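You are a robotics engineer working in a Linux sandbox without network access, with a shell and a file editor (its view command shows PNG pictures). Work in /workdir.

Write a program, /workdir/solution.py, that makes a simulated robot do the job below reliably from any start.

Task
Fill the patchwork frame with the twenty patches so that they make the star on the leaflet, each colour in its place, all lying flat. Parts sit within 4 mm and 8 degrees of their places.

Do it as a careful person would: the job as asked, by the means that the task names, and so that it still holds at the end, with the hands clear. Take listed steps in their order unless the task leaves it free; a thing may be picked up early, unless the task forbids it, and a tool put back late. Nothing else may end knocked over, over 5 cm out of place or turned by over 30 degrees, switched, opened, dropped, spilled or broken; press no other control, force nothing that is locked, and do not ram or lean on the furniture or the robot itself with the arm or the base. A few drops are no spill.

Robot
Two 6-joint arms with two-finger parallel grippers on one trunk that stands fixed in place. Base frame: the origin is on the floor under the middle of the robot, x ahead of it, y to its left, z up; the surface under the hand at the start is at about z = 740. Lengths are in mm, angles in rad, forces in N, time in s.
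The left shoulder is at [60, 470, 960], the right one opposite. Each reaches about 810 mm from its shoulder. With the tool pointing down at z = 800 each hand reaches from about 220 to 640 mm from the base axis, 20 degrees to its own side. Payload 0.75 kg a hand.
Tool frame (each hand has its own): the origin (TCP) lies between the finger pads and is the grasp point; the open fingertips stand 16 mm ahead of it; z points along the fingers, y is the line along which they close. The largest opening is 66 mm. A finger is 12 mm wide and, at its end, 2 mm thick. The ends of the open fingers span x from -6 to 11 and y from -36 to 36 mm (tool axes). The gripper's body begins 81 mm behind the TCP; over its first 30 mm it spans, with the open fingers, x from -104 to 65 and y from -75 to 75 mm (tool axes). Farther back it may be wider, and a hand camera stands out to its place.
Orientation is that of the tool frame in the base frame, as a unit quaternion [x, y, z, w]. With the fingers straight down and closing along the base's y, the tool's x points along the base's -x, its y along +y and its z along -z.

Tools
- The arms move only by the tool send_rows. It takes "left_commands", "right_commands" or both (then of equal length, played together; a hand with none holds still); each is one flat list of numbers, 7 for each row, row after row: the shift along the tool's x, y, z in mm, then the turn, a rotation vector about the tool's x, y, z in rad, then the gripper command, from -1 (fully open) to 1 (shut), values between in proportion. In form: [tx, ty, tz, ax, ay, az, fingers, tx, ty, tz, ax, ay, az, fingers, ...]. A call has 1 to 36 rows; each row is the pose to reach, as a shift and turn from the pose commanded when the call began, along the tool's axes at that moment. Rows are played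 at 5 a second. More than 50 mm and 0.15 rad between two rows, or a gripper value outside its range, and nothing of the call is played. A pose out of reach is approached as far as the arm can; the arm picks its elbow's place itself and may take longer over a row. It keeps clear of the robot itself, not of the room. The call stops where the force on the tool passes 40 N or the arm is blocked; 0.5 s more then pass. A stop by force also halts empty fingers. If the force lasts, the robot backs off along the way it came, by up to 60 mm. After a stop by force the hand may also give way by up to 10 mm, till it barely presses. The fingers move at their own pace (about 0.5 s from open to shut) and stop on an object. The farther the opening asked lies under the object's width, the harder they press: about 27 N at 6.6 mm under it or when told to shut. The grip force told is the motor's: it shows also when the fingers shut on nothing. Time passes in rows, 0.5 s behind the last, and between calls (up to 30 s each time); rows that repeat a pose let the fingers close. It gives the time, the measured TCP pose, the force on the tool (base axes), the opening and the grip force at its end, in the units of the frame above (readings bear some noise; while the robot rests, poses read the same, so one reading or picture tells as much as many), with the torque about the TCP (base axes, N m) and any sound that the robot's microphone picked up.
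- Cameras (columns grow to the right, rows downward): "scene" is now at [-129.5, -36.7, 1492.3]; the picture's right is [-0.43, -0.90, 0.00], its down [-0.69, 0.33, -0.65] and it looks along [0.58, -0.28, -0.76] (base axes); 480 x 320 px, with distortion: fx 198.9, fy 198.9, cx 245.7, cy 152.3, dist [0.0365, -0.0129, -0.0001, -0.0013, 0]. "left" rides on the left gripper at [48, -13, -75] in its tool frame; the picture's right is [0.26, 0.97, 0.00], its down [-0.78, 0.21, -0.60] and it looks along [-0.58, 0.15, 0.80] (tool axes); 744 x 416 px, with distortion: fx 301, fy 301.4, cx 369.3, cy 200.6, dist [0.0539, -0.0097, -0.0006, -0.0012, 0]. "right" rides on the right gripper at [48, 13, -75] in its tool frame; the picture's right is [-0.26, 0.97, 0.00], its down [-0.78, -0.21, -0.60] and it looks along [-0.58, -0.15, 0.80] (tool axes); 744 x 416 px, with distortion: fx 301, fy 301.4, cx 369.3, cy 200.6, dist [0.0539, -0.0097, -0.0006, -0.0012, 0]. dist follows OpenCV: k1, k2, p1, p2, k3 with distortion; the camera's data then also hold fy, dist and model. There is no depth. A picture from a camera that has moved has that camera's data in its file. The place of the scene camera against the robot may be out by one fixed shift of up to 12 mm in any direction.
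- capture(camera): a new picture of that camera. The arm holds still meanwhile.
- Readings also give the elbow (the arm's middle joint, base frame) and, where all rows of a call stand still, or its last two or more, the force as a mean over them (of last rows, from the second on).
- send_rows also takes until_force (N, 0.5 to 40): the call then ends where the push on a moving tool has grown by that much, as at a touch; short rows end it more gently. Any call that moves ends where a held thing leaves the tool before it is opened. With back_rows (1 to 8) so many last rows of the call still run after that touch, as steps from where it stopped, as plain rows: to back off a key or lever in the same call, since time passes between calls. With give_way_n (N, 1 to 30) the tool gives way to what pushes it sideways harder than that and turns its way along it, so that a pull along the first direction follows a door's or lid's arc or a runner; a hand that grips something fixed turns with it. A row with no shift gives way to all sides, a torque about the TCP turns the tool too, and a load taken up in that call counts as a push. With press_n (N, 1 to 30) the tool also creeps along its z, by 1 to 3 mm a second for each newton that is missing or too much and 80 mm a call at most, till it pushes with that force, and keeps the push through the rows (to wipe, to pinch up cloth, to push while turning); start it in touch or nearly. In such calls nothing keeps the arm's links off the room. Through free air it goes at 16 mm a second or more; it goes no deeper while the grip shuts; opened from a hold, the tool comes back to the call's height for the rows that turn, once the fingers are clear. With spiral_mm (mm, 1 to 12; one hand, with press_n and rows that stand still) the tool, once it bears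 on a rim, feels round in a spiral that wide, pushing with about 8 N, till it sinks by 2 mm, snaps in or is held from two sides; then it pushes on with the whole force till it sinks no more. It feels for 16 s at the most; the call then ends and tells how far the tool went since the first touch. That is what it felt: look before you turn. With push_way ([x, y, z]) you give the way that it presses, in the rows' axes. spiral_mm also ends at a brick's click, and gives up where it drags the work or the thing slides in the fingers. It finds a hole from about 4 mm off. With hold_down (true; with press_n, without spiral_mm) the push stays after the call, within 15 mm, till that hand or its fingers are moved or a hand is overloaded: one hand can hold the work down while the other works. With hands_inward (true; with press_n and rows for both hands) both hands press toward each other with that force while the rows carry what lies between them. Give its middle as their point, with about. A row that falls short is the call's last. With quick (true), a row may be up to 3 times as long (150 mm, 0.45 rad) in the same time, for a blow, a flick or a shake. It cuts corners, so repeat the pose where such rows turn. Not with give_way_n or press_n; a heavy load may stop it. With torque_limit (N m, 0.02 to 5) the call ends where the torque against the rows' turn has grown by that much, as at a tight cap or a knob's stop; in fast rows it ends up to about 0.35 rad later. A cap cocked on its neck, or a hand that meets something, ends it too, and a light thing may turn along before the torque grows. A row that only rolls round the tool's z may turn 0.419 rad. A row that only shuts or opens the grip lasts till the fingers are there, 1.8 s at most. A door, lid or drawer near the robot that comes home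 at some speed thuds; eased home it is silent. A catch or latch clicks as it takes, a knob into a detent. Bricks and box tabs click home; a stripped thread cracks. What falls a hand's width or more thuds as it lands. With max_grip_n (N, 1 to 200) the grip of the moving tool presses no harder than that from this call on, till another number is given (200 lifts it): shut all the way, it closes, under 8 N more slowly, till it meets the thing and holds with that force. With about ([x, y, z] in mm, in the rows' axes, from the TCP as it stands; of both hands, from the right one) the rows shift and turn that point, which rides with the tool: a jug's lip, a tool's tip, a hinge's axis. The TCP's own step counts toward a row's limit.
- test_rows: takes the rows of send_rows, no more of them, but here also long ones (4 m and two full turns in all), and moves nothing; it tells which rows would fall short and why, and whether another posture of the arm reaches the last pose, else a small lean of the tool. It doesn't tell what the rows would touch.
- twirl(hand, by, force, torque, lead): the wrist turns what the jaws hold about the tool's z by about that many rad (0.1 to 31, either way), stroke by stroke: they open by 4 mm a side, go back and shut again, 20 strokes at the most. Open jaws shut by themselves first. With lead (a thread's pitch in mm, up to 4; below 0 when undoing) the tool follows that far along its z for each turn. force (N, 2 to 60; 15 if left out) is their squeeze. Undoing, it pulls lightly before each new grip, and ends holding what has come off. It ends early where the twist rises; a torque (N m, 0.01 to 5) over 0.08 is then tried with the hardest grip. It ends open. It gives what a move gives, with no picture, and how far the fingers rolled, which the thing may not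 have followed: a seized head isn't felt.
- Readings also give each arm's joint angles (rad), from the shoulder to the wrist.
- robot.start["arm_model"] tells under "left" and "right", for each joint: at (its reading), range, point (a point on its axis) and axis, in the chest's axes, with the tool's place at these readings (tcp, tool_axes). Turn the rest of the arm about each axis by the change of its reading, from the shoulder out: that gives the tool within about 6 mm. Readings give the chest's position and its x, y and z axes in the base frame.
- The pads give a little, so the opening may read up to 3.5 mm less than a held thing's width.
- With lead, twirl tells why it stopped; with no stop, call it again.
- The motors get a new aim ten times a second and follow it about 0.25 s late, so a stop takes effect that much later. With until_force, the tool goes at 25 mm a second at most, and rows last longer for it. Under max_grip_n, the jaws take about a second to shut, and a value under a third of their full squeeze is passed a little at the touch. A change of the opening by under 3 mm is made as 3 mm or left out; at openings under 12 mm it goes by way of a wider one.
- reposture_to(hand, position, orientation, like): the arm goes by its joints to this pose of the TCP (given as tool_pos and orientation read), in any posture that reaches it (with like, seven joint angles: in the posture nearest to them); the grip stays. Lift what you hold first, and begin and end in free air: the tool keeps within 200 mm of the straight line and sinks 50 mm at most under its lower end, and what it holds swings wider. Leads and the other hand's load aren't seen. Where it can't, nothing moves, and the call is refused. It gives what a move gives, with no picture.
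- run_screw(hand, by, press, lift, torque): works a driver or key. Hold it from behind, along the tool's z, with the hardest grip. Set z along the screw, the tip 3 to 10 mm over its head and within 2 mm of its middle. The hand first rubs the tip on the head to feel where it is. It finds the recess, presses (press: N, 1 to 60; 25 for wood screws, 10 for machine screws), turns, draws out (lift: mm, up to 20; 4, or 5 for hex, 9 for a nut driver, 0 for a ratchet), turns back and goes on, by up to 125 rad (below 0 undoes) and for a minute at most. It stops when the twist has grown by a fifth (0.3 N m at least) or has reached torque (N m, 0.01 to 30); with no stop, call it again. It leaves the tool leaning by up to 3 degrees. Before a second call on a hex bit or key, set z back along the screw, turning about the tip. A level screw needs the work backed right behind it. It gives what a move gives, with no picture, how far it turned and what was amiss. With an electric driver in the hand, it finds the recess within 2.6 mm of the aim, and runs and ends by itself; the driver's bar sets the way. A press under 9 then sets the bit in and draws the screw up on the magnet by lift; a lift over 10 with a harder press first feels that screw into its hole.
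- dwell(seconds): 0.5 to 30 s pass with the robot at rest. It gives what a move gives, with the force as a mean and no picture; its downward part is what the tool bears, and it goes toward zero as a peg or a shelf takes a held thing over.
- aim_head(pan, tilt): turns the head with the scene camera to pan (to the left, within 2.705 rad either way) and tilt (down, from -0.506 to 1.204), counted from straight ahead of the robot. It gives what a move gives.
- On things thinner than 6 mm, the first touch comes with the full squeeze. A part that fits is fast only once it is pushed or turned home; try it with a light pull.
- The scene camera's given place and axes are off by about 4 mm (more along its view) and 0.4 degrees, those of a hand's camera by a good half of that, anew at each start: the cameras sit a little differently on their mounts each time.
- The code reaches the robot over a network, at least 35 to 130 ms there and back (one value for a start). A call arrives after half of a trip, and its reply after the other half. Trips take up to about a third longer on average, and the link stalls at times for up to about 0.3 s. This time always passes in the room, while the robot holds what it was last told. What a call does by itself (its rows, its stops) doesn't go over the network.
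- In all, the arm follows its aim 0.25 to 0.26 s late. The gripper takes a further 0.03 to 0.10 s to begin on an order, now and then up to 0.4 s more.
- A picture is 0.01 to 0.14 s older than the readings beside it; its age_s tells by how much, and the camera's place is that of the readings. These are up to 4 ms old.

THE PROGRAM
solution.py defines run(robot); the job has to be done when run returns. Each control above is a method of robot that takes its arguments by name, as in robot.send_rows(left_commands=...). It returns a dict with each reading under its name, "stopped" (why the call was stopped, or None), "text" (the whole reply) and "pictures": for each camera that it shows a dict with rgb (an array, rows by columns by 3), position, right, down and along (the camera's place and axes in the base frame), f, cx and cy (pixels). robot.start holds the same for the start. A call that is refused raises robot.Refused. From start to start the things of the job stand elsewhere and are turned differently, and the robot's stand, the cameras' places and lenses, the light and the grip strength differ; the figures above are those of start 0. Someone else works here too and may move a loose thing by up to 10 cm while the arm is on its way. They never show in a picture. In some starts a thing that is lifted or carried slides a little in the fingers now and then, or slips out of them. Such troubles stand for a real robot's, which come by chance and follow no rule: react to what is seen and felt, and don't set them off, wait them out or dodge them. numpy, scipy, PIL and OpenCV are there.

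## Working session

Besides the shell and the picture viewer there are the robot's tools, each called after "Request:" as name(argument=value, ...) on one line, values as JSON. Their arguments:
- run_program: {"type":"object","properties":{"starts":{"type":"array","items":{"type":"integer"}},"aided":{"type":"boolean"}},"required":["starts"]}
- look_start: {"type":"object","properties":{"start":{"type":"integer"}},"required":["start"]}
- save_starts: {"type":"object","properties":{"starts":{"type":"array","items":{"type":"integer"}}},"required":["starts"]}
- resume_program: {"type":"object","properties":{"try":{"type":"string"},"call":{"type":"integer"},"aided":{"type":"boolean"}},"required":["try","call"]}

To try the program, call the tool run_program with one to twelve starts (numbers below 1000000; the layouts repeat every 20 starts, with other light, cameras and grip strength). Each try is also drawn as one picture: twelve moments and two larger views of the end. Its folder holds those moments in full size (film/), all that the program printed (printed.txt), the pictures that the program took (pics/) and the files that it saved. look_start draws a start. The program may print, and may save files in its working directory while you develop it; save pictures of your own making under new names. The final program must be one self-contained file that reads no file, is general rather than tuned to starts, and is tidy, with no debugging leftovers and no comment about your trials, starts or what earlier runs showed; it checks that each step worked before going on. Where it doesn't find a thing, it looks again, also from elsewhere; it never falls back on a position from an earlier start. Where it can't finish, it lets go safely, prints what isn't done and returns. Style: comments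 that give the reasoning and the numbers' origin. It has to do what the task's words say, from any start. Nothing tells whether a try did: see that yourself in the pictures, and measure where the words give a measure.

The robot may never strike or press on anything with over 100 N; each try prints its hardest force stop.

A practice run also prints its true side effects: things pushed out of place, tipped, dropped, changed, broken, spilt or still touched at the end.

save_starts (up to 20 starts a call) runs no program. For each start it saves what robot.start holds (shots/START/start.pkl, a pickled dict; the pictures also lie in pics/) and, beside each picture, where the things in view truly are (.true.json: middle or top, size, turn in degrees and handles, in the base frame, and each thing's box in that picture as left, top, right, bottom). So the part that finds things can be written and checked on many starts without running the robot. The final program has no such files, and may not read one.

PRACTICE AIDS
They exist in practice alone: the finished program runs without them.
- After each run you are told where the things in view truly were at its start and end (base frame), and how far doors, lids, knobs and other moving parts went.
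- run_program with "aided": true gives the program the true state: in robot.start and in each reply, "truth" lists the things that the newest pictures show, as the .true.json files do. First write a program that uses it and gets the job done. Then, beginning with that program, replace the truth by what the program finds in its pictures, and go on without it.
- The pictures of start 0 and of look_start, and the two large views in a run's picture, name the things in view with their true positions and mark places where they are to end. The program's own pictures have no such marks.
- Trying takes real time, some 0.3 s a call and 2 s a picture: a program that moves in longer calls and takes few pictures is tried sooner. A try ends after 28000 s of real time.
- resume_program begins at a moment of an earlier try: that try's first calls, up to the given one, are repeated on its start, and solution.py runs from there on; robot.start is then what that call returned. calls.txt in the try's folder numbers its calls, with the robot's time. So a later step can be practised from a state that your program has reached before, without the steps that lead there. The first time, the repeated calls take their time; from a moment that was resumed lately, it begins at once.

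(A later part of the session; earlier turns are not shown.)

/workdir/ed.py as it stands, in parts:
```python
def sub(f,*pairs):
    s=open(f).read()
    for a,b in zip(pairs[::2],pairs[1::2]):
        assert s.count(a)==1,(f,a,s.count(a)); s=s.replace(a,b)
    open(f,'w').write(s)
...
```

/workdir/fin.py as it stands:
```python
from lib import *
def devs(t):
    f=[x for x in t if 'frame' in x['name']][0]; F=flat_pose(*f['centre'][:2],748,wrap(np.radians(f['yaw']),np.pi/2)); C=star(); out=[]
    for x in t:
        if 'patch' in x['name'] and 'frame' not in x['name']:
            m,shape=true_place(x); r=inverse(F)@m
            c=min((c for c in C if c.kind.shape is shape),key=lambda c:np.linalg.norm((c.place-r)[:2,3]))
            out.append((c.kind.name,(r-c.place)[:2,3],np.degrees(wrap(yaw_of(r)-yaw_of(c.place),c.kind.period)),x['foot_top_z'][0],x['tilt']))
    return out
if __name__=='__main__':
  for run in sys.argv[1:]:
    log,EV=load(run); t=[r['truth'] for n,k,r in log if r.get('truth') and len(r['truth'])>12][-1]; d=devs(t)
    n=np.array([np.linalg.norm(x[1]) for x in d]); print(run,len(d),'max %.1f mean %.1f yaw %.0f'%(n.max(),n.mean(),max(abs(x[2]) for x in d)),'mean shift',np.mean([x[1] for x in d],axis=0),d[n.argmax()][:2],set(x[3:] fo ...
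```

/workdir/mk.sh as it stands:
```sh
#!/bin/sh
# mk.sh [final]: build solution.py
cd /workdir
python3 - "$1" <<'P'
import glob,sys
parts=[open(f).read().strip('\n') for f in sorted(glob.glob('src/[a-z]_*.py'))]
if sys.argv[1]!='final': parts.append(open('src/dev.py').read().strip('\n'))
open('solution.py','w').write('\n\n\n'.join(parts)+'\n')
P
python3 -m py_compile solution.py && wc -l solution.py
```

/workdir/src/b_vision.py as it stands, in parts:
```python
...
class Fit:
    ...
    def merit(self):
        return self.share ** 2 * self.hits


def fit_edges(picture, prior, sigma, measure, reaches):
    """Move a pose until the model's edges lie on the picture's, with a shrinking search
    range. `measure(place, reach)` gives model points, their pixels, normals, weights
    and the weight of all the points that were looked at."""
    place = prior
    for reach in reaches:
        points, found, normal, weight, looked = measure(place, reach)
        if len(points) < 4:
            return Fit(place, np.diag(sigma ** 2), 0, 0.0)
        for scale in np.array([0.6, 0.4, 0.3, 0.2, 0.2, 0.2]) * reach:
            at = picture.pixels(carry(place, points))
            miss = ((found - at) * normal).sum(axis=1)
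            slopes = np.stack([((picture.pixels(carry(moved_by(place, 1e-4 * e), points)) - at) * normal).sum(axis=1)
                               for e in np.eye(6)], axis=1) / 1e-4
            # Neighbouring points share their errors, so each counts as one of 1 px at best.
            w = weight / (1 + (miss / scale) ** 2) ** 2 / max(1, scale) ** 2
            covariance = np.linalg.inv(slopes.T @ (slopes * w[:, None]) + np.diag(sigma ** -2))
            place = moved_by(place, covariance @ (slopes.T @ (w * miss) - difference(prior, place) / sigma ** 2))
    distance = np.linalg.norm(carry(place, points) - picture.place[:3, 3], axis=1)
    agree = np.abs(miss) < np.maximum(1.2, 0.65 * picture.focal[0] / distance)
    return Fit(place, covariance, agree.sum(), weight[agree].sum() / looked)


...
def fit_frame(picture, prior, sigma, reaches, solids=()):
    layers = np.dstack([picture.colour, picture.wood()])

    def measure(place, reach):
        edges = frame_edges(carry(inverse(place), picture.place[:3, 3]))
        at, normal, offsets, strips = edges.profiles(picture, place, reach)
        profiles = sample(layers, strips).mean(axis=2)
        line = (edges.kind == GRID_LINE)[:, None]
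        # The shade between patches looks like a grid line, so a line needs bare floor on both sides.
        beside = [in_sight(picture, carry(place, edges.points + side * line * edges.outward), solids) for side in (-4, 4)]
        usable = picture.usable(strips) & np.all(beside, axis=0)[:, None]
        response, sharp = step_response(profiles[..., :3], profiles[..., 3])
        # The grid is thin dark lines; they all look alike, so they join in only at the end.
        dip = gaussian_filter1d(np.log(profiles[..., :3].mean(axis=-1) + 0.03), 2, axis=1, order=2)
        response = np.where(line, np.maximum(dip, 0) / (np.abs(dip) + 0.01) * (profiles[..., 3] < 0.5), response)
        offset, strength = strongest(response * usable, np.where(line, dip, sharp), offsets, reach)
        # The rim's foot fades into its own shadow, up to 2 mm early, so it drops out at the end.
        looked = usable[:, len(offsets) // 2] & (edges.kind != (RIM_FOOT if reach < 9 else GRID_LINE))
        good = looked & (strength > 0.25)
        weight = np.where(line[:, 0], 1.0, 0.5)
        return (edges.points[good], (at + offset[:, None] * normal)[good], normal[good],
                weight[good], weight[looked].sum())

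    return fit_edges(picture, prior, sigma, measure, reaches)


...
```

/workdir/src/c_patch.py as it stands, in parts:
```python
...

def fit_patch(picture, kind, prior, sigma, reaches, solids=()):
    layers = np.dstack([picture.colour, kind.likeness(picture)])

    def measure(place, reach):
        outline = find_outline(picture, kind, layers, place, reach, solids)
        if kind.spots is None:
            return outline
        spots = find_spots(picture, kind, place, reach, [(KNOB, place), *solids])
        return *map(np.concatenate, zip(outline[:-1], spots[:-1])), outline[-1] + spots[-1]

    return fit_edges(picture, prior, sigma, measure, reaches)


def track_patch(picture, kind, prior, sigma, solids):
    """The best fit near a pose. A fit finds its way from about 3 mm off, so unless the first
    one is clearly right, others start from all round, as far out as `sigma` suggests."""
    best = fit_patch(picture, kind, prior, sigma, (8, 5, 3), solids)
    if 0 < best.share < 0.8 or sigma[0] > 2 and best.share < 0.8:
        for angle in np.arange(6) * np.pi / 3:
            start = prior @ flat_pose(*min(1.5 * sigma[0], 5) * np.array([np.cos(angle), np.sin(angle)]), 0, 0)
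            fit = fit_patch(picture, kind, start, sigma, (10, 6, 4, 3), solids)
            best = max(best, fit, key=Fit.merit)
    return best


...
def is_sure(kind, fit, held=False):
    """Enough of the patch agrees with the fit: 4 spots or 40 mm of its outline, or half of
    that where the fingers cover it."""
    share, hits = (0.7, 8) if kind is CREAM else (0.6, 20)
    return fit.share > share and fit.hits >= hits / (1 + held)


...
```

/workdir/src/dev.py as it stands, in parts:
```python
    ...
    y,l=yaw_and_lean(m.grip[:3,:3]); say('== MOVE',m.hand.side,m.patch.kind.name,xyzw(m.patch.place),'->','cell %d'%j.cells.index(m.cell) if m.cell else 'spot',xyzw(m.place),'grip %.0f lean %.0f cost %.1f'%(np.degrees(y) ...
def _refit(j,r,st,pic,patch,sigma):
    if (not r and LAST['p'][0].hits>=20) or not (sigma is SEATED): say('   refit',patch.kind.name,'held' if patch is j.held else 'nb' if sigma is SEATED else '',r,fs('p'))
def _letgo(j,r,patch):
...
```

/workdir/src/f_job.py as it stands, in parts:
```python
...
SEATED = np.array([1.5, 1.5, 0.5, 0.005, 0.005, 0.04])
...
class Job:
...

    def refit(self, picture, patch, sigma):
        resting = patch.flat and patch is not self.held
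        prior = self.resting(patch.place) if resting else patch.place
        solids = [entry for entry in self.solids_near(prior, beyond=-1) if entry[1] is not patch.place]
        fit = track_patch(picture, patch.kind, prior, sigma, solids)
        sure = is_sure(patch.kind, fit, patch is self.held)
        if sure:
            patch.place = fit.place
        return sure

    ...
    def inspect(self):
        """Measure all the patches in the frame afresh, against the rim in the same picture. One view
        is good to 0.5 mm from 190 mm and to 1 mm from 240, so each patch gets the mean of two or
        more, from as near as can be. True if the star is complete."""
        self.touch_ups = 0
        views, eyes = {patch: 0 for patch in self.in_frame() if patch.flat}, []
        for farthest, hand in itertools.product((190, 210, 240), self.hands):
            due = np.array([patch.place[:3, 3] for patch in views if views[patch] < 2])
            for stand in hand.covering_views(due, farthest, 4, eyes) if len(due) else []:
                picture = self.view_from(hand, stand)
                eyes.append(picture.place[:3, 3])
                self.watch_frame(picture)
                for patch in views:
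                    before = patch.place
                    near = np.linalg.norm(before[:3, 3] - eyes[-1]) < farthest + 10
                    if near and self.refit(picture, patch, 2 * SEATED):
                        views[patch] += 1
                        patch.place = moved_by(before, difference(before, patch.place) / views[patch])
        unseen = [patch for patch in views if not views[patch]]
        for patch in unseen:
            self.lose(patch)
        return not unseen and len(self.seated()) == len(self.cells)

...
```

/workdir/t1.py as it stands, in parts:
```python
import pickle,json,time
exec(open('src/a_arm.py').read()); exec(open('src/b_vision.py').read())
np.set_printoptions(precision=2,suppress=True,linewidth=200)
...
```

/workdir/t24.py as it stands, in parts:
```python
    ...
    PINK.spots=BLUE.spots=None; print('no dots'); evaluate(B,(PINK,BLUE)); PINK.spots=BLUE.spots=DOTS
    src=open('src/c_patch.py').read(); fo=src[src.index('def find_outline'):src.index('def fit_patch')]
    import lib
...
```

```bash
cd /workdir && python3 - <<'P'
from ed import *
sub('src/b_vision.py','''        return self.share ** 2 * self.hits
''','''        return self.share ** 2 * self.hits

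    def spread(self):
        """How loosely the picture holds the pose in its weakest level direction (mm)."""
        return np.sqrt(np.linalg.eigvalsh(self.covariance[:2, :2]).max())
''','def fit_edges(picture, prior, sigma, measure, reaches):','def fit_edges(picture, prior, sigma, measure, reaches, start=None):',
'''    place = prior
    for reach''','''    place = prior if start is None else start
    for reach''')
sub('src/c_patch.py','def fit_patch(picture, kind, prior, sigma, reaches, solids=()):','def fit_patch(picture, kind, prior, sigma, reaches, solids, start=None):',
'return fit_edges(picture, prior, sigma, measure, reaches)','return fit_edges(picture, prior, sigma, measure, reaches, start)',
'fit = fit_patch(picture, kind, start, sigma, (10, 6, 4, 3), solids)','fit = fit_patch(picture, kind, prior, sigma, (10, 6, 4, 3), solids, start)')
sub('src/f_job.py','def refit(self, picture, patch, sigma):','def refit(self, picture, patch, sigma, spread=np.inf):',
'sure = is_sure(patch.kind, fit, patch is self.held)','sure = is_sure(patch.kind, fit, patch is self.held) and fit.spread() < spread',
'''                    if near and self.refit(picture, patch, 2 * SEATED):''','''                    # A view that shows only one side of a patch doesn't count.
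                    if near and self.refit(picture, patch, 2 * SEATED, spread=1.0):''')
sub('src/dev.py','def _refit(j,r,st,pic,patch,sigma):\n    if (not r and LAST[\'p\'][0].hits>=20) or not (sigma is SEATED):','def _refit(j,r,st,pic,patch,sigma,spread=None):\n    if (not r and LAST[\'p\'][0].hits>=20) or not (sigma is SEATED or spread):','PUSH=1','PUSH=0')
P
./mk.sh; grep -n "class Fit" -A12 solution.py | head -5
```

```text
2076 solution.py
606:class Fit:
607-    """A pose found in one picture, its covariance, the number of edge points that
608-    agree with it (to 1.2 px or 0.65 mm) and their share, by weight, of those that should be visible."""
609-
610-    def __init__(self, place, covariance, hits, share):
```

```bash
cd /workdir && ./mk.sh final && awk 'length>120{print FILENAME": "FNR": "length}' src/[a-f]_*.py; python3 - <<'P'
import ast,re,collections
s=open('solution.py').read(); t=ast.parse(s)
names=collections.Counter(re.findall(r'[A-Za-z_]\w*',re.sub(r'""".*?"""|#[^\n]*','',s,flags=re.S)))
print([n for n,c in names.items() if c==1 and (re.search(r'def %s\b|class %s\b|^\s*(\w+, )*%s(, \w+)* = |self\.%s\b|import .*%s'%((n,)*5),s,flags=re.M))])
P
python3 -m pyflakes solution.py 2>&1 | head; ./mk.sh
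```

```text
1975 solution.py
src/b_vision.py: 204: 122
src/b_vision.py: 264: 125
src/b_vision.py: 316: 122
src/c_patch.py: 185: 121
src/f_job.py: 97: 123
src/f_job.py: 110: 121
src/f_job.py: 166: 122
src/f_job.py: 271: 123
src/f_job.py: 285: 128
src/f_job.py: 465: 125
['numpy', 'dist', 'run']
python3.13: No module named pyflakes
2076 solution.py
```

Request:
run_program(starts=[212,213,215,216,218,219,202,207,210,211,214,208], aided=true)

```text
start 212: the program ran to its end; ended at 1247 s after 590 calls; force stops 0; side effects: none; picture: runs/021_start212/film.png
truly, at the start (base frame, mm): patchwork frame middle [460.0, -90.0, 748.0], turned -90.0 degrees; square patch middle [483.0, -291.0, 755.0], turned 102.0 degrees; large triangle patch middle [566.0, -392.0, 755.0], turned -83.0 degrees; small triangle patch middle [366.0, -350.0, 755.0], turned -107.0 degrees; small triangle patch middle [334.0, 238.0, 755.0], turned -178.0 degrees; square patch middle [336.0, -288.0, 755.0], turned -174.0 degrees; square patch middle [484.0, 231.0, 755.0], turned 86.0 degrees; large triangle patch middle [555.0, -250.0, 755.0], turned -176.0 degrees; small triangle patch middle [329.0, 167.0, 755.0], turned 87.0 degrees; small triangle patch middle [432.0, -426.0, 755.0], turned 5.0 degrees; square patch middle [400.0, 84.0, 755.0], turned 170.0 degrees; square patch middle [410.0, 235.0, 755.0], turned -91.0 degrees; large triangle patch middle [541.0, 93.0, 755.0], turned -98.0 degrees; small triangle patch middle [408.0, -280.0, 755.0], turned -167.0 degrees; small triangle patch middle [505.0, -416.0, 755.0], turned 13.0 degrees; square patch middle [357.0, -438.0, 755.0], turned -79.0 degrees
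truly, at the end (base frame, mm): patchwork frame middle [460.0, -89.0, 748.0], turned -90.0 degrees; square patch middle [399.0, -29.0, 759.0], turned -180.0 degrees; large triangle patch middle [460.0, -150.0, 759.0], turned 180.0 degrees; small triangle patch middle [438.0, -29.0, 759.0], turned 0.0 degrees; small triangle patch middle [521.0, -110.0, 759.0], turned 1.0 degrees; square patch middle [440.0, -68.0, 759.0], turned -90.0 degrees; square patch middle [521.0, -28.0, 759.0], turned -180.0 degrees; large triangle patch middle [399.0, -89.0, 759.0], turned 90.0 degrees; small triangle patch middle [521.0, -67.0, 759.0], turned -89.0 degrees; small triangle patch middle [439.0, -148.0, 759.0], turned -89.0 degrees; square patch middle [480.0, -69.0, 759.0], turned 90.0 degrees; square patch middle [521.0, -150.0, 759.0], turned 180.0 degrees; large triangle patch middle [521.0, -89.0, 759.0], turned -90.0 degrees; small triangle patch middle [483.0, -149.0, 759.0], turned 179.0 degrees; small triangle patch middle [400.0, -67.0, 759.0], turned -180.0 degrees; square patch middle [481.0, -109.0, 759.0], turned -180.0 degrees
The star is complete.

start 213: the program ran to its end; ended at 1251 s after 579 calls; force stops 0; side effects: none; picture: runs/021_start213/film.png
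truly, at the start (base frame, mm): patchwork frame middle [429.0, -29.0, 748.0], turned -91.0 degrees; square patch middle [492.0, -219.0, 755.0], turned -178.0 degrees; large triangle patch middle [558.0, -353.0, 755.0], turned -91.0 degrees; small triangle patch middle [346.0, -297.0, 755.0], turned -83.0 degrees; small triangle patch middle [326.0, 293.0, 755.0], turned -176.0 degrees; square patch middle [344.0, -219.0, 755.0], turned 178.0 degrees; square patch middle [476.0, 290.0, 755.0], turned 88.0 degrees; large triangle patch middle [558.0, -237.0, 755.0], turned -96.0 degrees; small triangle patch middle [323.0, 222.0, 755.0], turned 89.0 degrees; small triangle patch middle [420.0, -369.0, 755.0], turned -3.0 degrees; square patch middle [453.0, 120.0, 755.0], turned 13.0 degrees; square patch middle [402.0, 293.0, 755.0], turned -90.0 degrees; large triangle patch middle [537.0, 154.0, 755.0], turned -96.0 degrees; small triangle patch middle [416.0, -221.0, 755.0], turned -174.0 degrees; small triangle patch middle [494.0, -369.0, 755.0], turned 5.0 degrees; square patch middle [344.0, -371.0, 755.0], turned -87.0 degrees
truly, at the end (base frame, mm): patchwork frame middle [488.0, -21.0, 748.0], turned -90.0 degrees; square patch middle [427.0, -81.0, 759.0], turned 0.0 degrees; large triangle patch middle [427.0, -21.0, 759.0], turned 90.0 degrees; small triangle patch middle [548.0, -1.0, 759.0], turned -90.0 degrees; small triangle patch middle [510.0, 39.0, 759.0], turned 90.0 degrees; square patch middle [509.0, -42.0, 759.0], turned -90.0 degrees; square patch middle [428.0, 40.0, 759.0], turned 180.0 degrees; large triangle patch middle [487.0, -82.0, 759.0], turned 180.0 degrees; small triangle patch middle [467.0, 39.0, 759.0], turned -1.0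 degrees; small triangle patch middle [548.0, -44.0, 759.0], turned -1.0 degrees; square patch middle [508.0, -1.0, 759.0], turned 90.0 degrees; square patch middle [549.0, 40.0, 759.0], turned 90.0 degrees; large triangle patch middle [549.0, -21.0, 759.0], turned -90.0 degrees; small triangle patch middle [427.0, -43.0, 759.0], turned 89.0 degrees; small triangle patch middle [466.0, -81.0, 759.0], turned -90.0 degrees; square patch middle [466.0, 0.0, 759.0], turned 180.0 degrees
The star is complete.

start 215: the program ran to its end; ended at 1147 s after 592 calls; force stops 0; side effects: none; picture: runs/021_start215/film.png
truly, at the start (base frame, mm): patchwork frame middle [404.0, -195.0, 748.0], turned -85.0 degrees; square patch middle [442.0, -369.0, 755.0], turned -178.0 degrees; large triangle patch middle [520.0, -535.0, 755.0], turned 165.0 degrees; small triangle patch middle [438.0, -435.0, 755.0], turned -168.0 degrees; small triangle patch middle [292.0, 139.0, 755.0], turned -174.0 degrees; square patch middle [294.0, -369.0, 755.0], turned 178.0 degrees; square patch middle [442.0, 141.0, 755.0], turned 90.0 degrees; large triangle patch middle [508.0, -387.0, 755.0], turned -96.0 degrees; small triangle patch middle [375.0, -15.0, 755.0], turned -62.0 degrees; small triangle patch middle [370.0, -519.0, 755.0], turned -3.0 degrees; square patch middle [512.0, 123.0, 755.0], turned -145.0 degrees; square patch middle [368.0, 141.0, 755.0], turned -87.0 degrees; large triangle patch middle [508.0, 7.0, 755.0], turned -94.0 degrees; small triangle patch middle [366.0, -371.0, 755.0], turned -174.0 degrees; small triangle patch middle [444.0, -519.0, 755.0], turned 5.0 degrees; square patch middle [284.0, -512.0, 755.0], turned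 77.0 degrees
truly, at the end (base frame, mm): patchwork frame middle [404.0, -196.0, 748.0], turned -85.0 degrees; square patch middle [460.0, -132.0, 759.0], turned -175.0 degrees; large triangle patch middle [400.0, -135.0, 759.0], turned 5.0 degrees; small triangle patch middle [378.0, -139.0, 759.0], turned 7.0 degrees; small triangle patch middle [388.0, -257.0, 759.0], turned -85.0 degrees; square patch middle [382.0, -178.0, 759.0], turned -85.0 degrees; square patch middle [349.0, -261.0, 759.0], turned -85.0 degrees; large triangle patch middle [465.0, -192.0, 759.0], turned -85.0 degrees; small triangle patch middle [463.0, -171.0, 759.0], turned -85.0 degrees; small triangle patch middle [421.0, -135.0, 759.0], turned 96.0 degrees; square patch middle [385.0, -218.0, 759.0], turned 5.0 degrees; square patch middle [470.0, -252.0, 759.0], turned -175.0 degrees; large triangle patch middle [344.0, -202.0, 759.0], turned 95.0 degrees; small triangle patch middle [346.0, -223.0, 759.0], turned 94.0 degrees; small triangle patch middle [466.0, -213.0, 759.0], turned 4.0 degrees; square patch middle [427.0, -215.0, 759.0], turned 4.0 degrees
The star is complete.

start 216: the program ran to its end; ended at 1272 s after 618 calls; force stops 0; side effects: none; picture: runs/021_start216/film.png
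truly, at the start (base frame, mm): patchwork frame middle [431.0, -124.0, 748.0], turned -89.0 degrees; square patch middle [491.0, -322.0, 755.0], turned -177.0 degrees; large triangle patch middle [563.0, -472.0, 755.0], turned 113.0 degrees; small triangle patch middle [347.0, -403.0, 755.0], turned -82.0 degrees; small triangle patch middle [327.0, 198.0, 755.0], turned -176.0 degrees; square patch middle [343.0, -326.0, 755.0], turned 180.0 degrees; square patch middle [477.0, 197.0, 755.0], turned 89.0 degrees; large triangle patch middle [578.0, -322.0, 755.0], turned 118.0 degrees; small triangle patch middle [325.0, 126.0, 755.0], turned 90.0 degrees; small triangle patch middle [423.0, -474.0, 755.0], turned -2.0 degrees; square patch middle [402.0, 70.0, 755.0], turned 7.0 degrees; square patch middle [403.0, 199.0, 755.0], turned -89.0 degrees; large triangle patch middle [540.0, 62.0, 755.0], turned -95.0 degrees; small triangle patch middle [416.0, -326.0, 755.0], turned -173.0 degrees; small triangle patch middle [497.0, -472.0, 755.0], turned 6.0 degrees; square patch middle [347.0, -477.0, 755.0], turned -86.0 degrees
truly, at the end (base frame, mm): patchwork frame middle [431.0, -125.0, 748.0], turned -89.0 degrees; square patch middle [369.0, -66.0, 759.0], turned -89.0 degrees; large triangle patch middle [492.0, -123.0, 759.0], turned -89.0 degrees; small triangle patch middle [454.0, -185.0, 759.0], turned -179.0 degrees; small triangle patch middle [411.0, -185.0, 759.0], turned -89.0 degrees; square patch middle [411.0, -104.0, 759.0], turned -89.0 degrees; square patch middle [372.0, -186.0, 759.0], turned -179.0 degrees; large triangle patch middle [370.0, -127.0, 759.0], turned 91.0 degrees; small triangle patch middle [372.0, -148.0, 759.0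], turned 90.0 degrees; small triangle patch middle [372.0, -104.0, 759.0], turned -179.0 degrees; square patch middle [413.0, -145.0, 759.0], turned -179.0 degrees; square patch middle [490.0, -63.0, 759.0], turned 1.0 degrees; large triangle patch middle [431.0, -186.0, 759.0], turned -179.0 degrees; small triangle patch middle [491.0, -102.0, 759.0], turned -89.0 degrees; small triangle patch middle [493.0, -145.0, 759.0], turned 1.0 degrees; square patch middle [452.0, -145.0, 759.0], turned -179.0 degrees
The star is complete.

start 218: the program ran to its end; ended at 1201 s after 604 calls; force stops 0; side effects: none; picture: runs/021_start218/film.png
truly, at the start (base frame, mm): patchwork frame middle [403.0, -195.0, 748.0], turned -93.0 degrees; square patch middle [451.0, -365.0, 755.0], turned -179.0 degrees; large triangle patch middle [514.0, -500.0, 755.0], turned -92.0 degrees; small triangle patch middle [303.0, -440.0, 755.0], turned -85.0 degrees; small triangle patch middle [304.0, 149.0, 755.0], turned -180.0 degrees; square patch middle [303.0, -362.0, 755.0], turned 177.0 degrees; square patch middle [453.0, 137.0, 755.0], turned 84.0 degrees; large triangle patch middle [516.0, -384.0, 755.0], turned -97.0 degrees; small triangle patch middle [297.0, 78.0, 755.0], turned 85.0 degrees; small triangle patch middle [376.0, -514.0, 755.0], turned -4.0 degrees; square patch middle [365.0, -7.0, 755.0], turned 168.0 degrees; square patch middle [379.0, 144.0, 755.0], turned -93.0 degrees; large triangle patch middle [506.0, -2.0, 755.0], turned -99.0 degrees; small triangle patch middle [375.0, -366.0, 755.0], turned -176.0 degrees; small triangle patch middle [450.0, -515.0, 755.0], turned 4.0 degrees; square patch middle [300.0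, -514.0, 755.0], turned -88.0 degrees
truly, at the end (base frame, mm): patchwork frame middle [403.0, -195.0, 748.0], turned -93.0 degrees; square patch middle [468.0, -138.0, 759.0], turned 177.0 degrees; large triangle patch middle [408.0, -134.0, 759.0], turned -3.0 degrees; small triangle patch middle [341.0, -214.0, 759.0], turned 87.0 degrees; small triangle patch middle [380.0, -254.0, 759.0], turned -93.0 degrees; square patch middle [384.0, -174.0, 759.0], turned -94.0 degrees; square patch middle [339.0, -252.0, 759.0], turned 87.0 degrees; large triangle patch middle [465.0, -199.0, 759.0], turned -93.0 degrees; small triangle patch middle [422.0, -256.0, 759.0], turned 177.0 degrees; small triangle patch middle [429.0, -136.0, 759.0], turned 87.0 degrees; square patch middle [426.0, -176.0, 759.0], turned 86.0 degrees; square patch middle [460.0, -259.0, 759.0], turned 177.0 degrees; large triangle patch middle [343.0, -190.0, 759.0], turned 86.0 degrees; small triangle patch middle [466.0, -177.0, 759.0], turned -93.0 degrees; small triangle patch middle [462.0, -220.0, 759.0], turned -3.0 degrees; square patch middle [422.0, -216.0, 759.0], turned -94.0 degrees
The star is complete.

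start 219: the program ran to its end; ended at 1236 s after 611 calls; force stops 0; side effects: none; picture: runs/021_start219/film.png
truly, at the start (base frame, mm): patchwork frame middle [428.0, -97.0, 748.0], turned -96.0 degrees; square patch middle [442.0, -269.0, 755.0], turned -178.0 degrees; large triangle patch middle [508.0, -403.0, 755.0], turned -91.0 degrees; small triangle patch middle [296.0, -347.0, 755.0], turned -83.0 degrees; small triangle patch middle [297.0, 230.0, 755.0], turned -176.0 degrees; square patch middle [294.0, -269.0, 755.0], turned 178.0 degrees; square patch middle [446.0, 228.0, 755.0], turned 88.0 degrees; large triangle patch middle [508.0, -287.0, 755.0], turned -96.0 degrees; small triangle patch middle [294.0, 158.0, 755.0], turned 89.0 degrees; small triangle patch middle [370.0, -419.0, 755.0], turned -3.0 degrees; square patch middle [373.0, 106.0, 755.0], turned 174.0 degrees; square patch middle [372.0, 230.0, 755.0], turned -89.0 degrees; large triangle patch middle [446.0, 59.0, 755.0], turned 165.0 degrees; small triangle patch middle [366.0, -271.0, 755.0], turned -174.0 degrees; small triangle patch middle [444.0, -419.0, 755.0], turned 5.0 degrees; square patch middle [276.0, -414.0, 755.0], turned -147.0 degrees
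truly, at the end (base frame, mm): patchwork frame middle [428.0, -97.0, 748.0], turned -96.0 degrees; square patch middle [373.0, -32.0, 759.0], turned -96.0 degrees; large triangle patch middle [487.0, -104.0, 759.0], turned -96.0 degrees; small triangle patch middle [443.0, -159.0, 759.0], turned 175.0 degrees; small triangle patch middle [454.0, -39.0, 759.0], turned 85.0 degrees; square patch middle [408.0, -74.0, 759.0], turned -95.0 degrees; square patch middle [481.0, -164.0, 759.0], turned -6.0 degrees; large triangle patch middle [367.0, -91.0, 759.0], turned 84.0 degrees; small triangle patch middle [364.0, -113.0, 759.0], turned 85.0 degrees; small triangle patch middle [369.0, -69.0, 759.0], turned 174.0 degrees; square patch middle [405.0, -115.0, 759.0], turned 87.0 degrees; square patch middle [493.0, -43.0, 759.0], turned 84.0 degrees; large triangle patch middle [421.0, -157.0, 759.0], turned 175.0 degrees; small triangle patch middle [412.0, -36.0, 759.0], turned -6.0 degrees; small triangle patch middle [484.0, -126.0, 759.0], turned -6.0 degrees; square patch middle [445.0, -120.0, 759.0], turned -6.0 degrees
The star is complete.

start 202: the program ran to its end; ended at 1026 s after 522 calls; force stops 0; side effects: none; picture: runs/021_start202/film.png
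truly, at the start (base frame, mm): patchwork frame middle [407.0, -151.0, 748.0], turned -90.0 degrees; square patch middle [442.0, -319.0, 755.0], turned -178.0 degrees; large triangle patch middle [508.0, -453.0, 755.0], turned -91.0 degrees; small triangle patch middle [296.0, -397.0, 755.0], turned -83.0 degrees; small triangle patch middle [295.0, 208.0, 755.0], turned 179.0 degrees; square patch middle [280.0, -294.0, 755.0], turned -92.0 degrees; square patch middle [444.0, 194.0, 755.0], turned 84.0 degrees; large triangle patch middle [508.0, -337.0, 755.0], turned -96.0 degrees; small triangle patch middle [287.0, 137.0, 755.0], turned 84.0 degrees; small triangle patch middle [370.0, -469.0, 755.0], turned -3.0 degrees; square patch middle [354.0, 51.0, 755.0], turned 168.0 degrees; square patch middle [371.0, 202.0, 755.0], turned -94.0 degrees; large triangle patch middle [510.0, 36.0, 755.0], turned 69.0 degrees; small triangle patch middle [366.0, -321.0, 755.0], turned -174.0 degrees; small triangle patch middle [435.0, -431.0, 755.0], turned 136.0 degrees; square patch middle [294.0, -471.0, 755.0], turned -87.0 degrees
truly, at the end (base frame, mm): patchwork frame middle [408.0, -150.0, 748.0], turned -90.0 degrees; square patch middle [469.0, -90.0, 759.0], turned 180.0 degrees; large triangle patch middle [409.0, -89.0, 759.0], turned 0.0 degrees; small triangle patch middle [429.0, -210.0, 759.0], turned 180.0 degrees; small triangle patch middle [386.0, -209.0, 759.0], turned -90.0 degrees; square patch middle [388.0, -129.0, 759.0], turned 0.0 degrees; square patch middle [347.0, -210.0, 759.0], turned -180.0 degrees; large triangle patch middle [469.0, -150.0, 759.0], turned -90.0 degrees; small triangle patch middle [348.0, -171.0, 759.0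], turned 89.0 degrees; small triangle patch middle [430.0, -90.0, 759.0], turned 90.0 degrees; square patch middle [386.0, -170.0, 759.0], turned -91.0 degrees; square patch middle [468.0, -211.0, 759.0], turned 0.0 degrees; large triangle patch middle [408.0, -211.0, 759.0], turned 180.0 degrees; small triangle patch middle [468.0, -128.0, 759.0], turned -90.0 degrees; small triangle patch middle [468.0, -172.0, 759.0], turned 0.0 degrees; square patch middle [429.0, -169.0, 759.0], turned -90.0 degrees
The star is complete.

start 207: the program ran to its end; ended at 1030 s after 533 calls; force stops 0; side effects: none; picture: runs/021_start207/film.png
truly, at the start (base frame, mm): patchwork frame middle [516.0, -243.0, 748.0], turned 96.0 degrees; square patch middle [498.0, -434.0, 755.0], turned -94.0 degrees; large triangle patch middle [558.0, -553.0, 755.0], turned -91.0 degrees; small triangle patch middle [346.0, -497.0, 755.0], turned -83.0 degrees; small triangle patch middle [318.0, 86.0, 755.0], turned -175.0 degrees; square patch middle [325.0, -399.0, 755.0], turned -18.0 degrees; square patch middle [468.0, 86.0, 755.0], turned 89.0 degrees; large triangle patch middle [568.0, -450.0, 755.0], turned 101.0 degrees; small triangle patch middle [467.0, 2.0, 755.0], turned -148.0 degrees; small triangle patch middle [420.0, -569.0, 755.0], turned -3.0 degrees; square patch middle [383.0, -59.0, 755.0], turned -77.0 degrees; square patch middle [394.0, 88.0, 755.0], turned -88.0 degrees; large triangle patch middle [532.0, -49.0, 755.0], turned -95.0 degrees; small triangle patch middle [438.0, -403.0, 755.0], turned 24.0 degrees; small triangle patch middle [479.0, -555.0, 755.0], turned 156.0 degrees; square patch middle [344.0, -571.0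, 755.0], turned -87.0 degrees
truly, at the end (base frame, mm): patchwork frame middle [516.0, -243.0, 748.0], turned 96.0 degrees; square patch middle [449.0, -189.0, 759.0], turned 6.0 degrees; large triangle patch middle [455.0, -250.0, 759.0], turned 96.0 degrees; small triangle patch middle [543.0, -301.0, 759.0], turned -173.0 degrees; small triangle patch middle [501.0, -305.0, 759.0], turned -84.0 degrees; square patch middle [539.0, -261.0, 759.0], turned -84.0 degrees; square patch middle [582.0, -297.0, 759.0], turned -175.0 degrees; large triangle patch middle [510.0, -182.0, 759.0], turned 5.0 degrees; small triangle patch middle [458.0, -271.0, 759.0], turned 96.0 degrees; small triangle patch middle [454.0, -228.0, 759.0], turned -173.0 degrees; square patch middle [534.0, -221.0, 759.0], turned -84.0 degrees; square patch middle [462.0, -310.0, 759.0], turned 96.0 degrees; large triangle patch middle [522.0, -304.0, 759.0], turned -174.0 degrees; small triangle patch middle [574.0, -214.0, 759.0], turned -84.0 degrees; small triangle patch middle [530.0, -182.0, 759.0], turned 96.0 degrees; square patch middle [492.0, -224.0, 759.0], turned 7.0 degrees
The star is complete.

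start 210: the program ran to its end; ended at 1004 s after 509 calls; force stops 0; side effects: none; picture: runs/021_start210/film.png
truly, at the start (base frame, mm): patchwork frame middle [363.0, -206.0, 748.0], turned -90.0 degrees; square patch middle [442.0, -369.0, 755.0], turned -178.0 degrees; large triangle patch middle [508.0, -503.0, 755.0], turned -91.0 degrees; small triangle patch middle [350.0, -460.0, 755.0], turned -56.0 degrees; small triangle patch middle [292.0, 139.0, 755.0], turned -174.0 degrees; square patch middle [294.0, -369.0, 755.0], turned 179.0 degrees; square patch middle [442.0, 141.0, 755.0], turned 90.0 degrees; large triangle patch middle [506.0, -401.0, 755.0], turned 91.0 degrees; small triangle patch middle [298.0, 50.0, 755.0], turned -9.0 degrees; small triangle patch middle [370.0, -519.0, 755.0], turned -3.0 degrees; square patch middle [317.0, -30.0, 755.0], turned 148.0 degrees; square patch middle [368.0, 141.0, 755.0], turned -87.0 degrees; large triangle patch middle [508.0, 7.0, 755.0], turned -94.0 degrees; small triangle patch middle [366.0, -371.0, 755.0], turned -174.0 degrees; small triangle patch middle [444.0, -519.0, 755.0], turned 5.0 degrees; square patch middle [277.0, -466.0, 755.0], turned -58.0 degrees
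truly, at the end (base frame, mm): patchwork frame middle [363.0, -206.0, 748.0], turned -90.0 degrees; square patch middle [423.0, -146.0, 759.0], turned -179.0 degrees; large triangle patch middle [423.0, -206.0, 759.0], turned -90.0 degrees; small triangle patch middle [303.0, -228.0, 759.0], turned 91.0 degrees; small triangle patch middle [341.0, -266.0, 759.0], turned -90.0 degrees; square patch middle [341.0, -186.0, 759.0], turned 180.0 degrees; square patch middle [423.0, -266.0, 759.0], turned 0.0 degrees; large triangle patch middle [362.0, -145.0, 759.0], turned 0.0 degrees; small triangle patch middle [421.0, -185.0, 759.0], turned -89.0 degrees; small triangle patch middle [384.0, -146.0, 759.0], turned 91.0 degrees; square patch middle [382.0, -186.0, 759.0], turned 91.0 degrees; square patch middle [302.0, -266.0, 759.0], turned 90.0 degrees; large triangle patch middle [302.0, -207.0, 759.0], turned 90.0 degrees; small triangle patch middle [384.0, -266.0, 759.0], turned 180.0 degrees; small triangle patch middle [422.0, -227.0, 759.0], turned 1.0 degrees; square patch middle [383.0, -227.0, 759.0], turned 0.0 degrees
The star is complete.

start 211: the program ran to its end; ended at 1208 s after 570 calls; force stops 0; side effects: none; picture: runs/021_start211/film.png
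truly, at the start (base frame, mm): patchwork frame middle [521.0, -140.0, 748.0], turned 76.0 degrees; square patch middle [549.0, -339.0, 755.0], turned -179.0 degrees; large triangle patch middle [607.0, -501.0, 755.0], turned 171.0 degrees; small triangle patch middle [402.0, -415.0, 755.0], turned -84.0 degrees; small triangle patch middle [387.0, 191.0, 755.0], turned -174.0 degrees; square patch middle [414.0, -345.0, 755.0], turned -171.0 degrees; square patch middle [537.0, 193.0, 755.0], turned 90.0 degrees; large triangle patch middle [639.0, -357.0, 755.0], turned 118.0 degrees; small triangle patch middle [386.0, 120.0, 755.0], turned 91.0 degrees; small triangle patch middle [475.0, -488.0, 755.0], turned -4.0 degrees; square patch middle [523.0, 118.0, 755.0], turned 84.0 degrees; square patch middle [463.0, 194.0, 755.0], turned -88.0 degrees; large triangle patch middle [602.0, 60.0, 755.0], turned -94.0 degrees; small triangle patch middle [473.0, -340.0, 755.0], turned -175.0 degrees; small triangle patch middle [533.0, -434.0, 755.0], turned 165.0 degrees; square patch middle [380.0, -499.0, 755.0], turned 139.0 degrees
truly, at the end (base frame, mm): patchwork frame middle [520.0, -140.0, 748.0], turned 76.0 degrees; square patch middle [446.0, -184.0, 759.0], turned -15.0 degrees; large triangle patch middle [461.0, -125.0, 759.0], turned 75.0 degrees; small triangle patch middle [514.0, -76.0, 759.0], turned -14.0 degrees; small triangle patch middle [556.0, -88.0, 759.0], turned 76.0 degrees; square patch middle [535.0, -166.0, 759.0], turned 76.0 degrees; square patch middle [563.0, -214.0, 759.0], turned -15.0 degrees; large triangle patch middle [504.0, -199.0, 759.0], turned 166.0 degrees; small triangle patch middle [583.0, -135.0, 759.0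], turned -105.0 degrees; small triangle patch middle [483.0, -194.0, 759.0], turned -104.0 degrees; square patch middle [496.0, -155.0, 759.0], turned -104.0 degrees; square patch middle [476.0, -66.0, 759.0], turned 166.0 degrees; large triangle patch middle [535.0, -81.0, 759.0], turned -14.0 degrees; small triangle patch middle [525.0, -204.0, 759.0], turned 165.0 degrees; small triangle patch middle [467.0, -104.0, 759.0], turned 166.0 degrees; square patch middle [505.0, -115.0, 759.0], turned -14.0 degrees
The star is complete.

start 214: the program ran to its end; ended at 1010 s after 532 calls; force stops 0; side effects: none; picture: runs/021_start214/film.png
truly, at the start (base frame, mm): patchwork frame middle [446.0, -197.0, 748.0], turned -84.0 degrees; square patch middle [503.0, -369.0, 755.0], turned -177.0 degrees; large triangle patch middle [585.0, -540.0, 755.0], turned 40.0 degrees; small triangle patch middle [359.0, -450.0, 755.0], turned -82.0 degrees; small triangle patch middle [342.0, 139.0, 755.0], turned -174.0 degrees; square patch middle [355.0, -373.0, 755.0], turned 180.0 degrees; square patch middle [492.0, 141.0, 755.0], turned 90.0 degrees; large triangle patch middle [576.0, -409.0, 755.0], turned -121.0 degrees; small triangle patch middle [342.0, 67.0, 755.0], turned 91.0 degrees; small triangle patch middle [434.0, -521.0, 755.0], turned -2.0 degrees; square patch middle [418.0, -11.0, 755.0], turned 174.0 degrees; square patch middle [418.0, 141.0, 755.0], turned -87.0 degrees; large triangle patch middle [630.0, 110.0, 751.0], turned -96.0 degrees; small triangle patch middle [427.0, -373.0, 755.0], turned -173.0 degrees; small triangle patch middle [508.0, -519.0, 755.0], turned 7.0 degrees; square patch middle [339.0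, -508.0, 755.0], turned -72.0 degrees
truly, at the end (base frame, mm): patchwork frame middle [446.0, -197.0, 748.0], turned -84.0 degrees; square patch middle [500.0, -132.0, 759.0], turned -174.0 degrees; large triangle patch middle [440.0, -136.0, 759.0], turned 6.0 degrees; small triangle patch middle [474.0, -256.0, 759.0], turned -174.0 degrees; small triangle patch middle [431.0, -259.0, 759.0], turned -83.0 degrees; square patch middle [424.0, -179.0, 759.0], turned -84.0 degrees; square patch middle [392.0, -264.0, 759.0], turned 6.0 degrees; large triangle patch middle [507.0, -191.0, 759.0], turned -84.0 degrees; small triangle patch middle [389.0, -226.0, 759.0], turned 96.0 degrees; small triangle patch middle [461.0, -135.0, 759.0], turned 97.0 degrees; square patch middle [428.0, -221.0, 759.0], turned -84.0 degrees; square patch middle [513.0, -251.0, 759.0], turned -174.0 degrees; large triangle patch middle [452.0, -258.0, 759.0], turned -174.0 degrees; small triangle patch middle [503.0, -170.0, 759.0], turned -85.0 degrees; small triangle patch middle [509.0, -213.0, 759.0], turned 6.0 degrees; square patch middle [469.0, -216.0, 759.0], turned -85.0 degrees
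The star is complete.

start 208: the program ran to its end; ended at 1000 s after 494 calls; force stops 0; side effects: none; picture: runs/021_start208/film.png
truly, at the start (base frame, mm): patchwork frame middle [352.0, -90.0, 748.0], turned 88.0 degrees; square patch middle [456.0, -268.0, 755.0], turned -177.0 degrees; large triangle patch middle [470.0, -414.0, 755.0], turned 65.0 degrees; small triangle patch middle [312.0, -349.0, 755.0], turned -82.0 degrees; small triangle patch middle [307.0, 239.0, 755.0], turned -177.0 degrees; square patch middle [308.0, -271.0, 755.0], turned 180.0 degrees; square patch middle [457.0, 236.0, 755.0], turned 88.0 degrees; large triangle patch middle [522.0, -285.0, 755.0], turned -95.0 degrees; small triangle patch middle [304.0, 168.0, 755.0], turned 89.0 degrees; small triangle patch middle [387.0, -420.0, 755.0], turned -2.0 degrees; square patch middle [377.0, 87.0, 755.0], turned 172.0 degrees; square patch middle [383.0, 239.0, 755.0], turned -90.0 degrees; large triangle patch middle [518.0, 100.0, 755.0], turned -96.0 degrees; small triangle patch middle [380.0, -272.0, 755.0], turned -173.0 degrees; small triangle patch middle [456.0, -328.0, 755.0], turned 113.0 degrees; square patch middle [540.0, -374.0, 755.0], turned 61.0 degrees
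truly, at the end (base frame, mm): patchwork frame middle [352.0, -91.0, 748.0], turned 88.0 degrees; square patch middle [293.0, -28.0, 759.0], turned -92.0 degrees; large triangle patch middle [413.0, -93.0, 759.0], turned -92.0 degrees; small triangle patch middle [372.0, -152.0, 759.0], turned 179.0 degrees; small triangle patch middle [329.0, -150.0, 759.0], turned -91.0 degrees; square patch middle [373.0, -113.0, 759.0], turned 89.0 degrees; square patch middle [414.0, -31.0, 759.0], turned 178.0 degrees; large triangle patch middle [355.0, -29.0, 759.0], turned -2.0 degrees; small triangle patch middle [331.0, -30.0, 759.0], turned -2.0 degrees; small triangle patch middle [375.0, -32.0, 759.0], turned 90.0 degrees; square patch middle [333.0, -110.0, 759.0], turned -92.0 degrees; square patch middle [289.0, -150.0, 759.0], turned 88.0 degrees; large triangle patch middle [350.0, -152.0, 759.0], turned 179.0 degrees; small triangle patch middle [412.0, -71.0, 759.0], turned -92.0 degrees; small triangle patch middle [412.0, -114.0, 759.0], turned -1.0 degrees; square patch middle [333.0, -69.0, 759.0], turned 89.0 degrees
The star is complete.
```

```bash
cd /workdir && export OMP_NUM_THREADS=1 OPENBLAS_NUM_THREADS=1; for d in runs/021_*; do echo "${d#runs/021_start} $(grep -c MOVE $d/dev.txt) mv, insp $(grep -c INSPECT $d/dev.txt):" $(grep -E '!!|STOP|PULL|FRAME|Error' $d/dev.txt | sed -E "s/^ *([0-9]+) +[0-9]+ (!! )?/\1 /; s/Setback\('(the patch has |a )?//; s/'\)//; s/watch_held |confirm //" | cut -c1-40 | tr '\n' ';'); done; python3 fin.py runs/021_* | cut -c6-200; python3 t53.py runs/021_* | tail -1
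```

```text
202 25 mv, insp 1:
207 25 mv, insp 2: 236 cream patch is not where it was;468 watch_frame FrameMoved('the frame is;471 FRAME AGAIN 0.90/19 d[-1. -0. -0.1;
208 22 mv, insp 1: 100 green patch is not where it was;
210 23 mv, insp 1:
211 26 mv, insp 1:
212 27 mv, insp 1:
213 23 mv, insp 2:
214 25 mv, insp 1:
215 28 mv, insp 3:
216 29 mv, insp 2: 82 green patch is not where it was;
218 28 mv, insp 3: 174 green patch is not where it was;
219 30 mv, insp 2: 535 STOPPED stopped in row 19 (right han;535 drive Stopped('stopped in row 19 (ri;542 red patch has shifted;
021_start202 15 max 2.0 mean 1.2 yaw 1 mean shift [0.12 0.06] ('yellow', array([-2., -0.])) {(748.0, 0)}
021_start207 15 max 2.5 mean 1.3 yaw 1 mean shift [-0.41 -0.07] ('blue', array([1.69, 1.8 ])) {(748.0, 0)}
021_start208 15 max 2.5 mean 1.6 yaw 2 mean shift [0.31 0.32] ('blue', array([-2.14,  1.21])) {(748.0, 0)}
021_start210 15 max 2.0 mean 0.9 yaw 1 mean shift [-0.58 -0.2 ] ('red', array([-2.,  0.])) {(748.0, 0)}
021_start211 15 max 3.0 mean 1.4 yaw 1 mean shift [-0.32 -0.28] ('pink', array([-1.86, -2.33])) {(748.0, 0)}
021_start212 15 max 2.4 mean 1.2 yaw 1 mean shift [0.4 0.1] ('blue', array([ 2.15, -1.11])) {(748.0, 0)}
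021_start213 15 max 2.4 mean 1.3 yaw 1 mean shift [-0.16 -0.13] ('blue', array([-2.11, -1.15])) {(748.0, 0)}
021_start214 15 max 2.7 mean 1.5 yaw 1 mean shift [ 0.34 -0.81] ('blue', array([ 0.7 , -2.58])) {(748.0, 0)}
021_start215 15 max 2.3 mean 1.3 yaw 2 mean shift [ 0.48 -0.57] ('blue', array([ 1.93, -1.22])) {(748.0, 0)}
021_start216 15 max 2.6 mean 1.3 yaw 1 mean shift [0.36 0.01] ('pink', array([ 2.62, -0.1 ])) {(748.0, 0)}
021_start218 15 max 3.0 mean 1.6 yaw 1 mean shift [ 0.9  -0.06] ('blue', array([2.95, 0.29])) {(748.0, 0)}
021_start219 15 max 3.2 mean 1.6 yaw 3 mean shift [-1.14 -0.41] ('blue', array([-2.83, -1.49])) {(748.0, 0)}
rms mean diff [0.26 0.32] sd [0.55 0.52] max [1.81 2.38 2.39 2.42 2.44 2.48 2.63 2.82 2.88 2.94 2.97 3.2 ]
```

```bash
cd /workdir && export OMP_NUM_THREADS=1 OPENBLAS_NUM_THREADS=1 && awk '$1>=524 && $1<=560' runs/021_start219/dev.txt | cut -c1-330 | head -30; awk '$1>=455 && $1<=472' runs/021_start207/dev.txt | grep -v refit | cut -c1-160; python3 t53.py runs/021_* | cut -c1-130
```

```text
 524  1066       nudge [-2.1 -0.6  1. ] -> [ 0.5 -0.3  0.9] 0.1 True
 527  1070    frame 0.69/60 d[-0.1  0.  -0.1 -0.  -0.  -0.1]
 527  1070    refit yellow  True 0.97/73 d[ 0.   0.   0.2  0.1  0.  -0. ]
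 527  1070    LAID off packed [-0.6 -0.8  0.2] -0.3 deg
 527  1070 == MOVE right red [ 268.2 -414.7  744.    33. ] -> cell 19 [ 440.5 -122.   747.8  -96.3] grip -15 lean 8 cost 0.8
 529  1076    refit red  True 0.95/72 d[ 0.2  0.2  0.3  0.   0.  -0.1]
 531  1080       nudge [-0.7  0.2 11.2] -> [-1.   0.2 -0.5] 0.1 False
 532  1081    picked width 11.0 [-1.5  0.  29.4]
 534  1083    refit red held True 0.94/45 d[ 0.4  0.3  0.2  0.1  0.2 -0.2]
 535  1088 STOPPED stopped in row 19 (right hand): the held thing left the tool; the commanded pose is now the measured one
 535  1088 !! drive Stopped('stopped in row 19 (right hand): the held thing left the tool; the commanded pose is now the measured one')
 535  1088 RECOVER width 0.0
 538  1092 HUNT red [ 427.6 -168. ] (50, 140)
 540  1099    note red flat [ 418.2 -202.8  740.    17.9] tilt 0
 540  1099 hunt True [('square patch', [424.0, -202.0, 765.0], [751.0, 780.0], 9)]
 540  1099 == MOVE right red [ 418.2 -202.8  740.    17.9] -> cell 19 [ 440.5 -122.   747.8  -96.3] grip 38 lean -0 cost 0.0
 542  1101    refit red  False 0.59/38 d[ 3.3 -0.   0.1 -0.  -0.  -0.4]
 542  1101    refit red  False 0.59/38 d[ 2.9 -0.4  0.1 -0.  -0.  -0.1]
 542  1101    refit red  False 0.59/38 d[ 2.9 -0.4  0.1 -0.  -0.  -0.1]
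 542  1101    refit red  True 0.95/73 d[ 0.  -0.  -0.  -0.1  0.1 -0.1]
 542  1101    note red ASKEW [ 418.4 -201.3  754.2   17.6] tilt 9
 542  1101 !! confirm Setback('a red patch has shifted')
 542  1101 RECOVER width 22.6
 545  1106 == MOVE right red [ 418.4 -201.3  754.2   17.6] -> spot [ 450. -280.  744.    0.] grip 128 lean -8 cost 3.3
 547  1112    refit red  True 0.90/72 d[ 0.4 -0.6  1.7 -0.2 -0.8 -0.2]
 549  1116       nudge [-1.4 -2.9 10.8] -> [ 0.7  0.3 -0.7] -0.0 False
 550  1117    picked width 11.0 [ 5.3  0.  29.2]
 553  1122    refit red held True 0.86/42 d[-0.9  0.7 -0.7  0.   0.1  0.5]
 555  1126       nudge [-0.7  0.2  0.5] -> [-0.2  0.5  0.4] -0.1
 558  1130    refit red  True 0.95/80 d[-0.5 -0.2 -0.2 -0.  -0.1 -0.6]
 455   883       nudge [-2.  -1.1  0. ] -> [ 1.   0.9 -0.5] 0.1 True
 456   884       nudge [ 1.   0.9 -0.5] -> [-0.6  0.1 -0.3] 0.1 True
 459   888    frame 0.97/56 d[ 0.4 -0.   0.2  0.  -0.  -0. ]
 459   888    LAID off packed [-2.  -0.2  0.5] -0.6 deg
 459   888 INSPECT
 461   892    frame 0.99/83 d[-0.1 -0.2  0.1  0.  -0.   0.1]
 463   896    frame 0.92/132 d[-0.4  0.4 -0.1 -0.1 -0.1 -0.1]
 466   905    frame 0.77/141 d[ 0.1 -0.5 -0.1 -0.1 -0.1 -0. ]
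 468   909 !! watch_frame FrameMoved('the frame is not where it was')
 468   909 RECOVER width 65.9
 471   912 FRAME AGAIN 0.90/19 d[-1.  -0.  -0.1  0.  -0.  -0.1]
021_start202 true max 1.8 [-1.8  -0.22 -1.15 -0.01] mean diff [-0.28 -0.09] sd [0.29 0.45] yaw -0.6 -90.0
021_start207 true max 2.9 [1.23 2.61 1.75 0.93] mean diff [-0.17  0.39] sd [0.77 0.62] yaw 5.1 96.0
021_start208 true max 2.8 [1.96 2.02 0.66 0.86] mean diff [-0.18  0.26] sd [0.77 0.53] yaw -1.0 88.0
021_start210 true max 2.4 [-2.36 -0.4  -1.35 -0.33] mean diff [-0.17  0.55] sd [0.99 0.8 ] yaw -1.0 -90.0
021_start211 true max 2.9 [-1.52 -2.51 -0.13 -1.96] mean diff [-0.64  0.01] sd [0.31 0.34] yaw -14.4 76.0
021_start212 true max 2.4 [ 2.18 -1.09  1.54 -0.73] mean diff [-0.05 -0.4 ] sd [0.43 0.43] yaw -0.0 -90.0
021_start213 true max 2.4 [-1.96 -1.41 -1.91 -1.03] mean diff [ 0.16 -0.01] sd [0.33 0.36] yaw -0.3 -90.0
021_start214 true max 2.6 [ 0.91 -2.47  0.45 -1.98] mean diff [ 0.07 -0.14] sd [0.47 0.58] yaw 5.8 -84.0
021_start215 true max 2.4 [ 1.98 -1.31  2.02 -0.81] mean diff [ 0.03 -0.08] sd [0.44 0.58] yaw 5.1 -85.0
021_start216 true max 2.5 [ 2.44 -0.45  2.45 -0.37] mean diff [-0.36  0.08] sd [0.43 0.55] yaw 1.4 -89.0
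021_start218 true max 3.0 [ 2.96  0.28  1.82 -0.22] mean diff [0.13 0.1 ] sd [0.85 0.51] yaw -3.0 -93.0
021_start219 true max 3.2 [-2.73 -1.68 -2.37 -0.22] mean diff [-0.26 -0.68] sd [0.49 0.5 ] yaw -6.2 -96.0
rms mean diff [0.26 0.32] sd [0.55 0.52] max [1.81 2.38 2.39 2.42 2.44 2.48 2.63 2.82 2.88 2.94 2.97 3.2 ]
```

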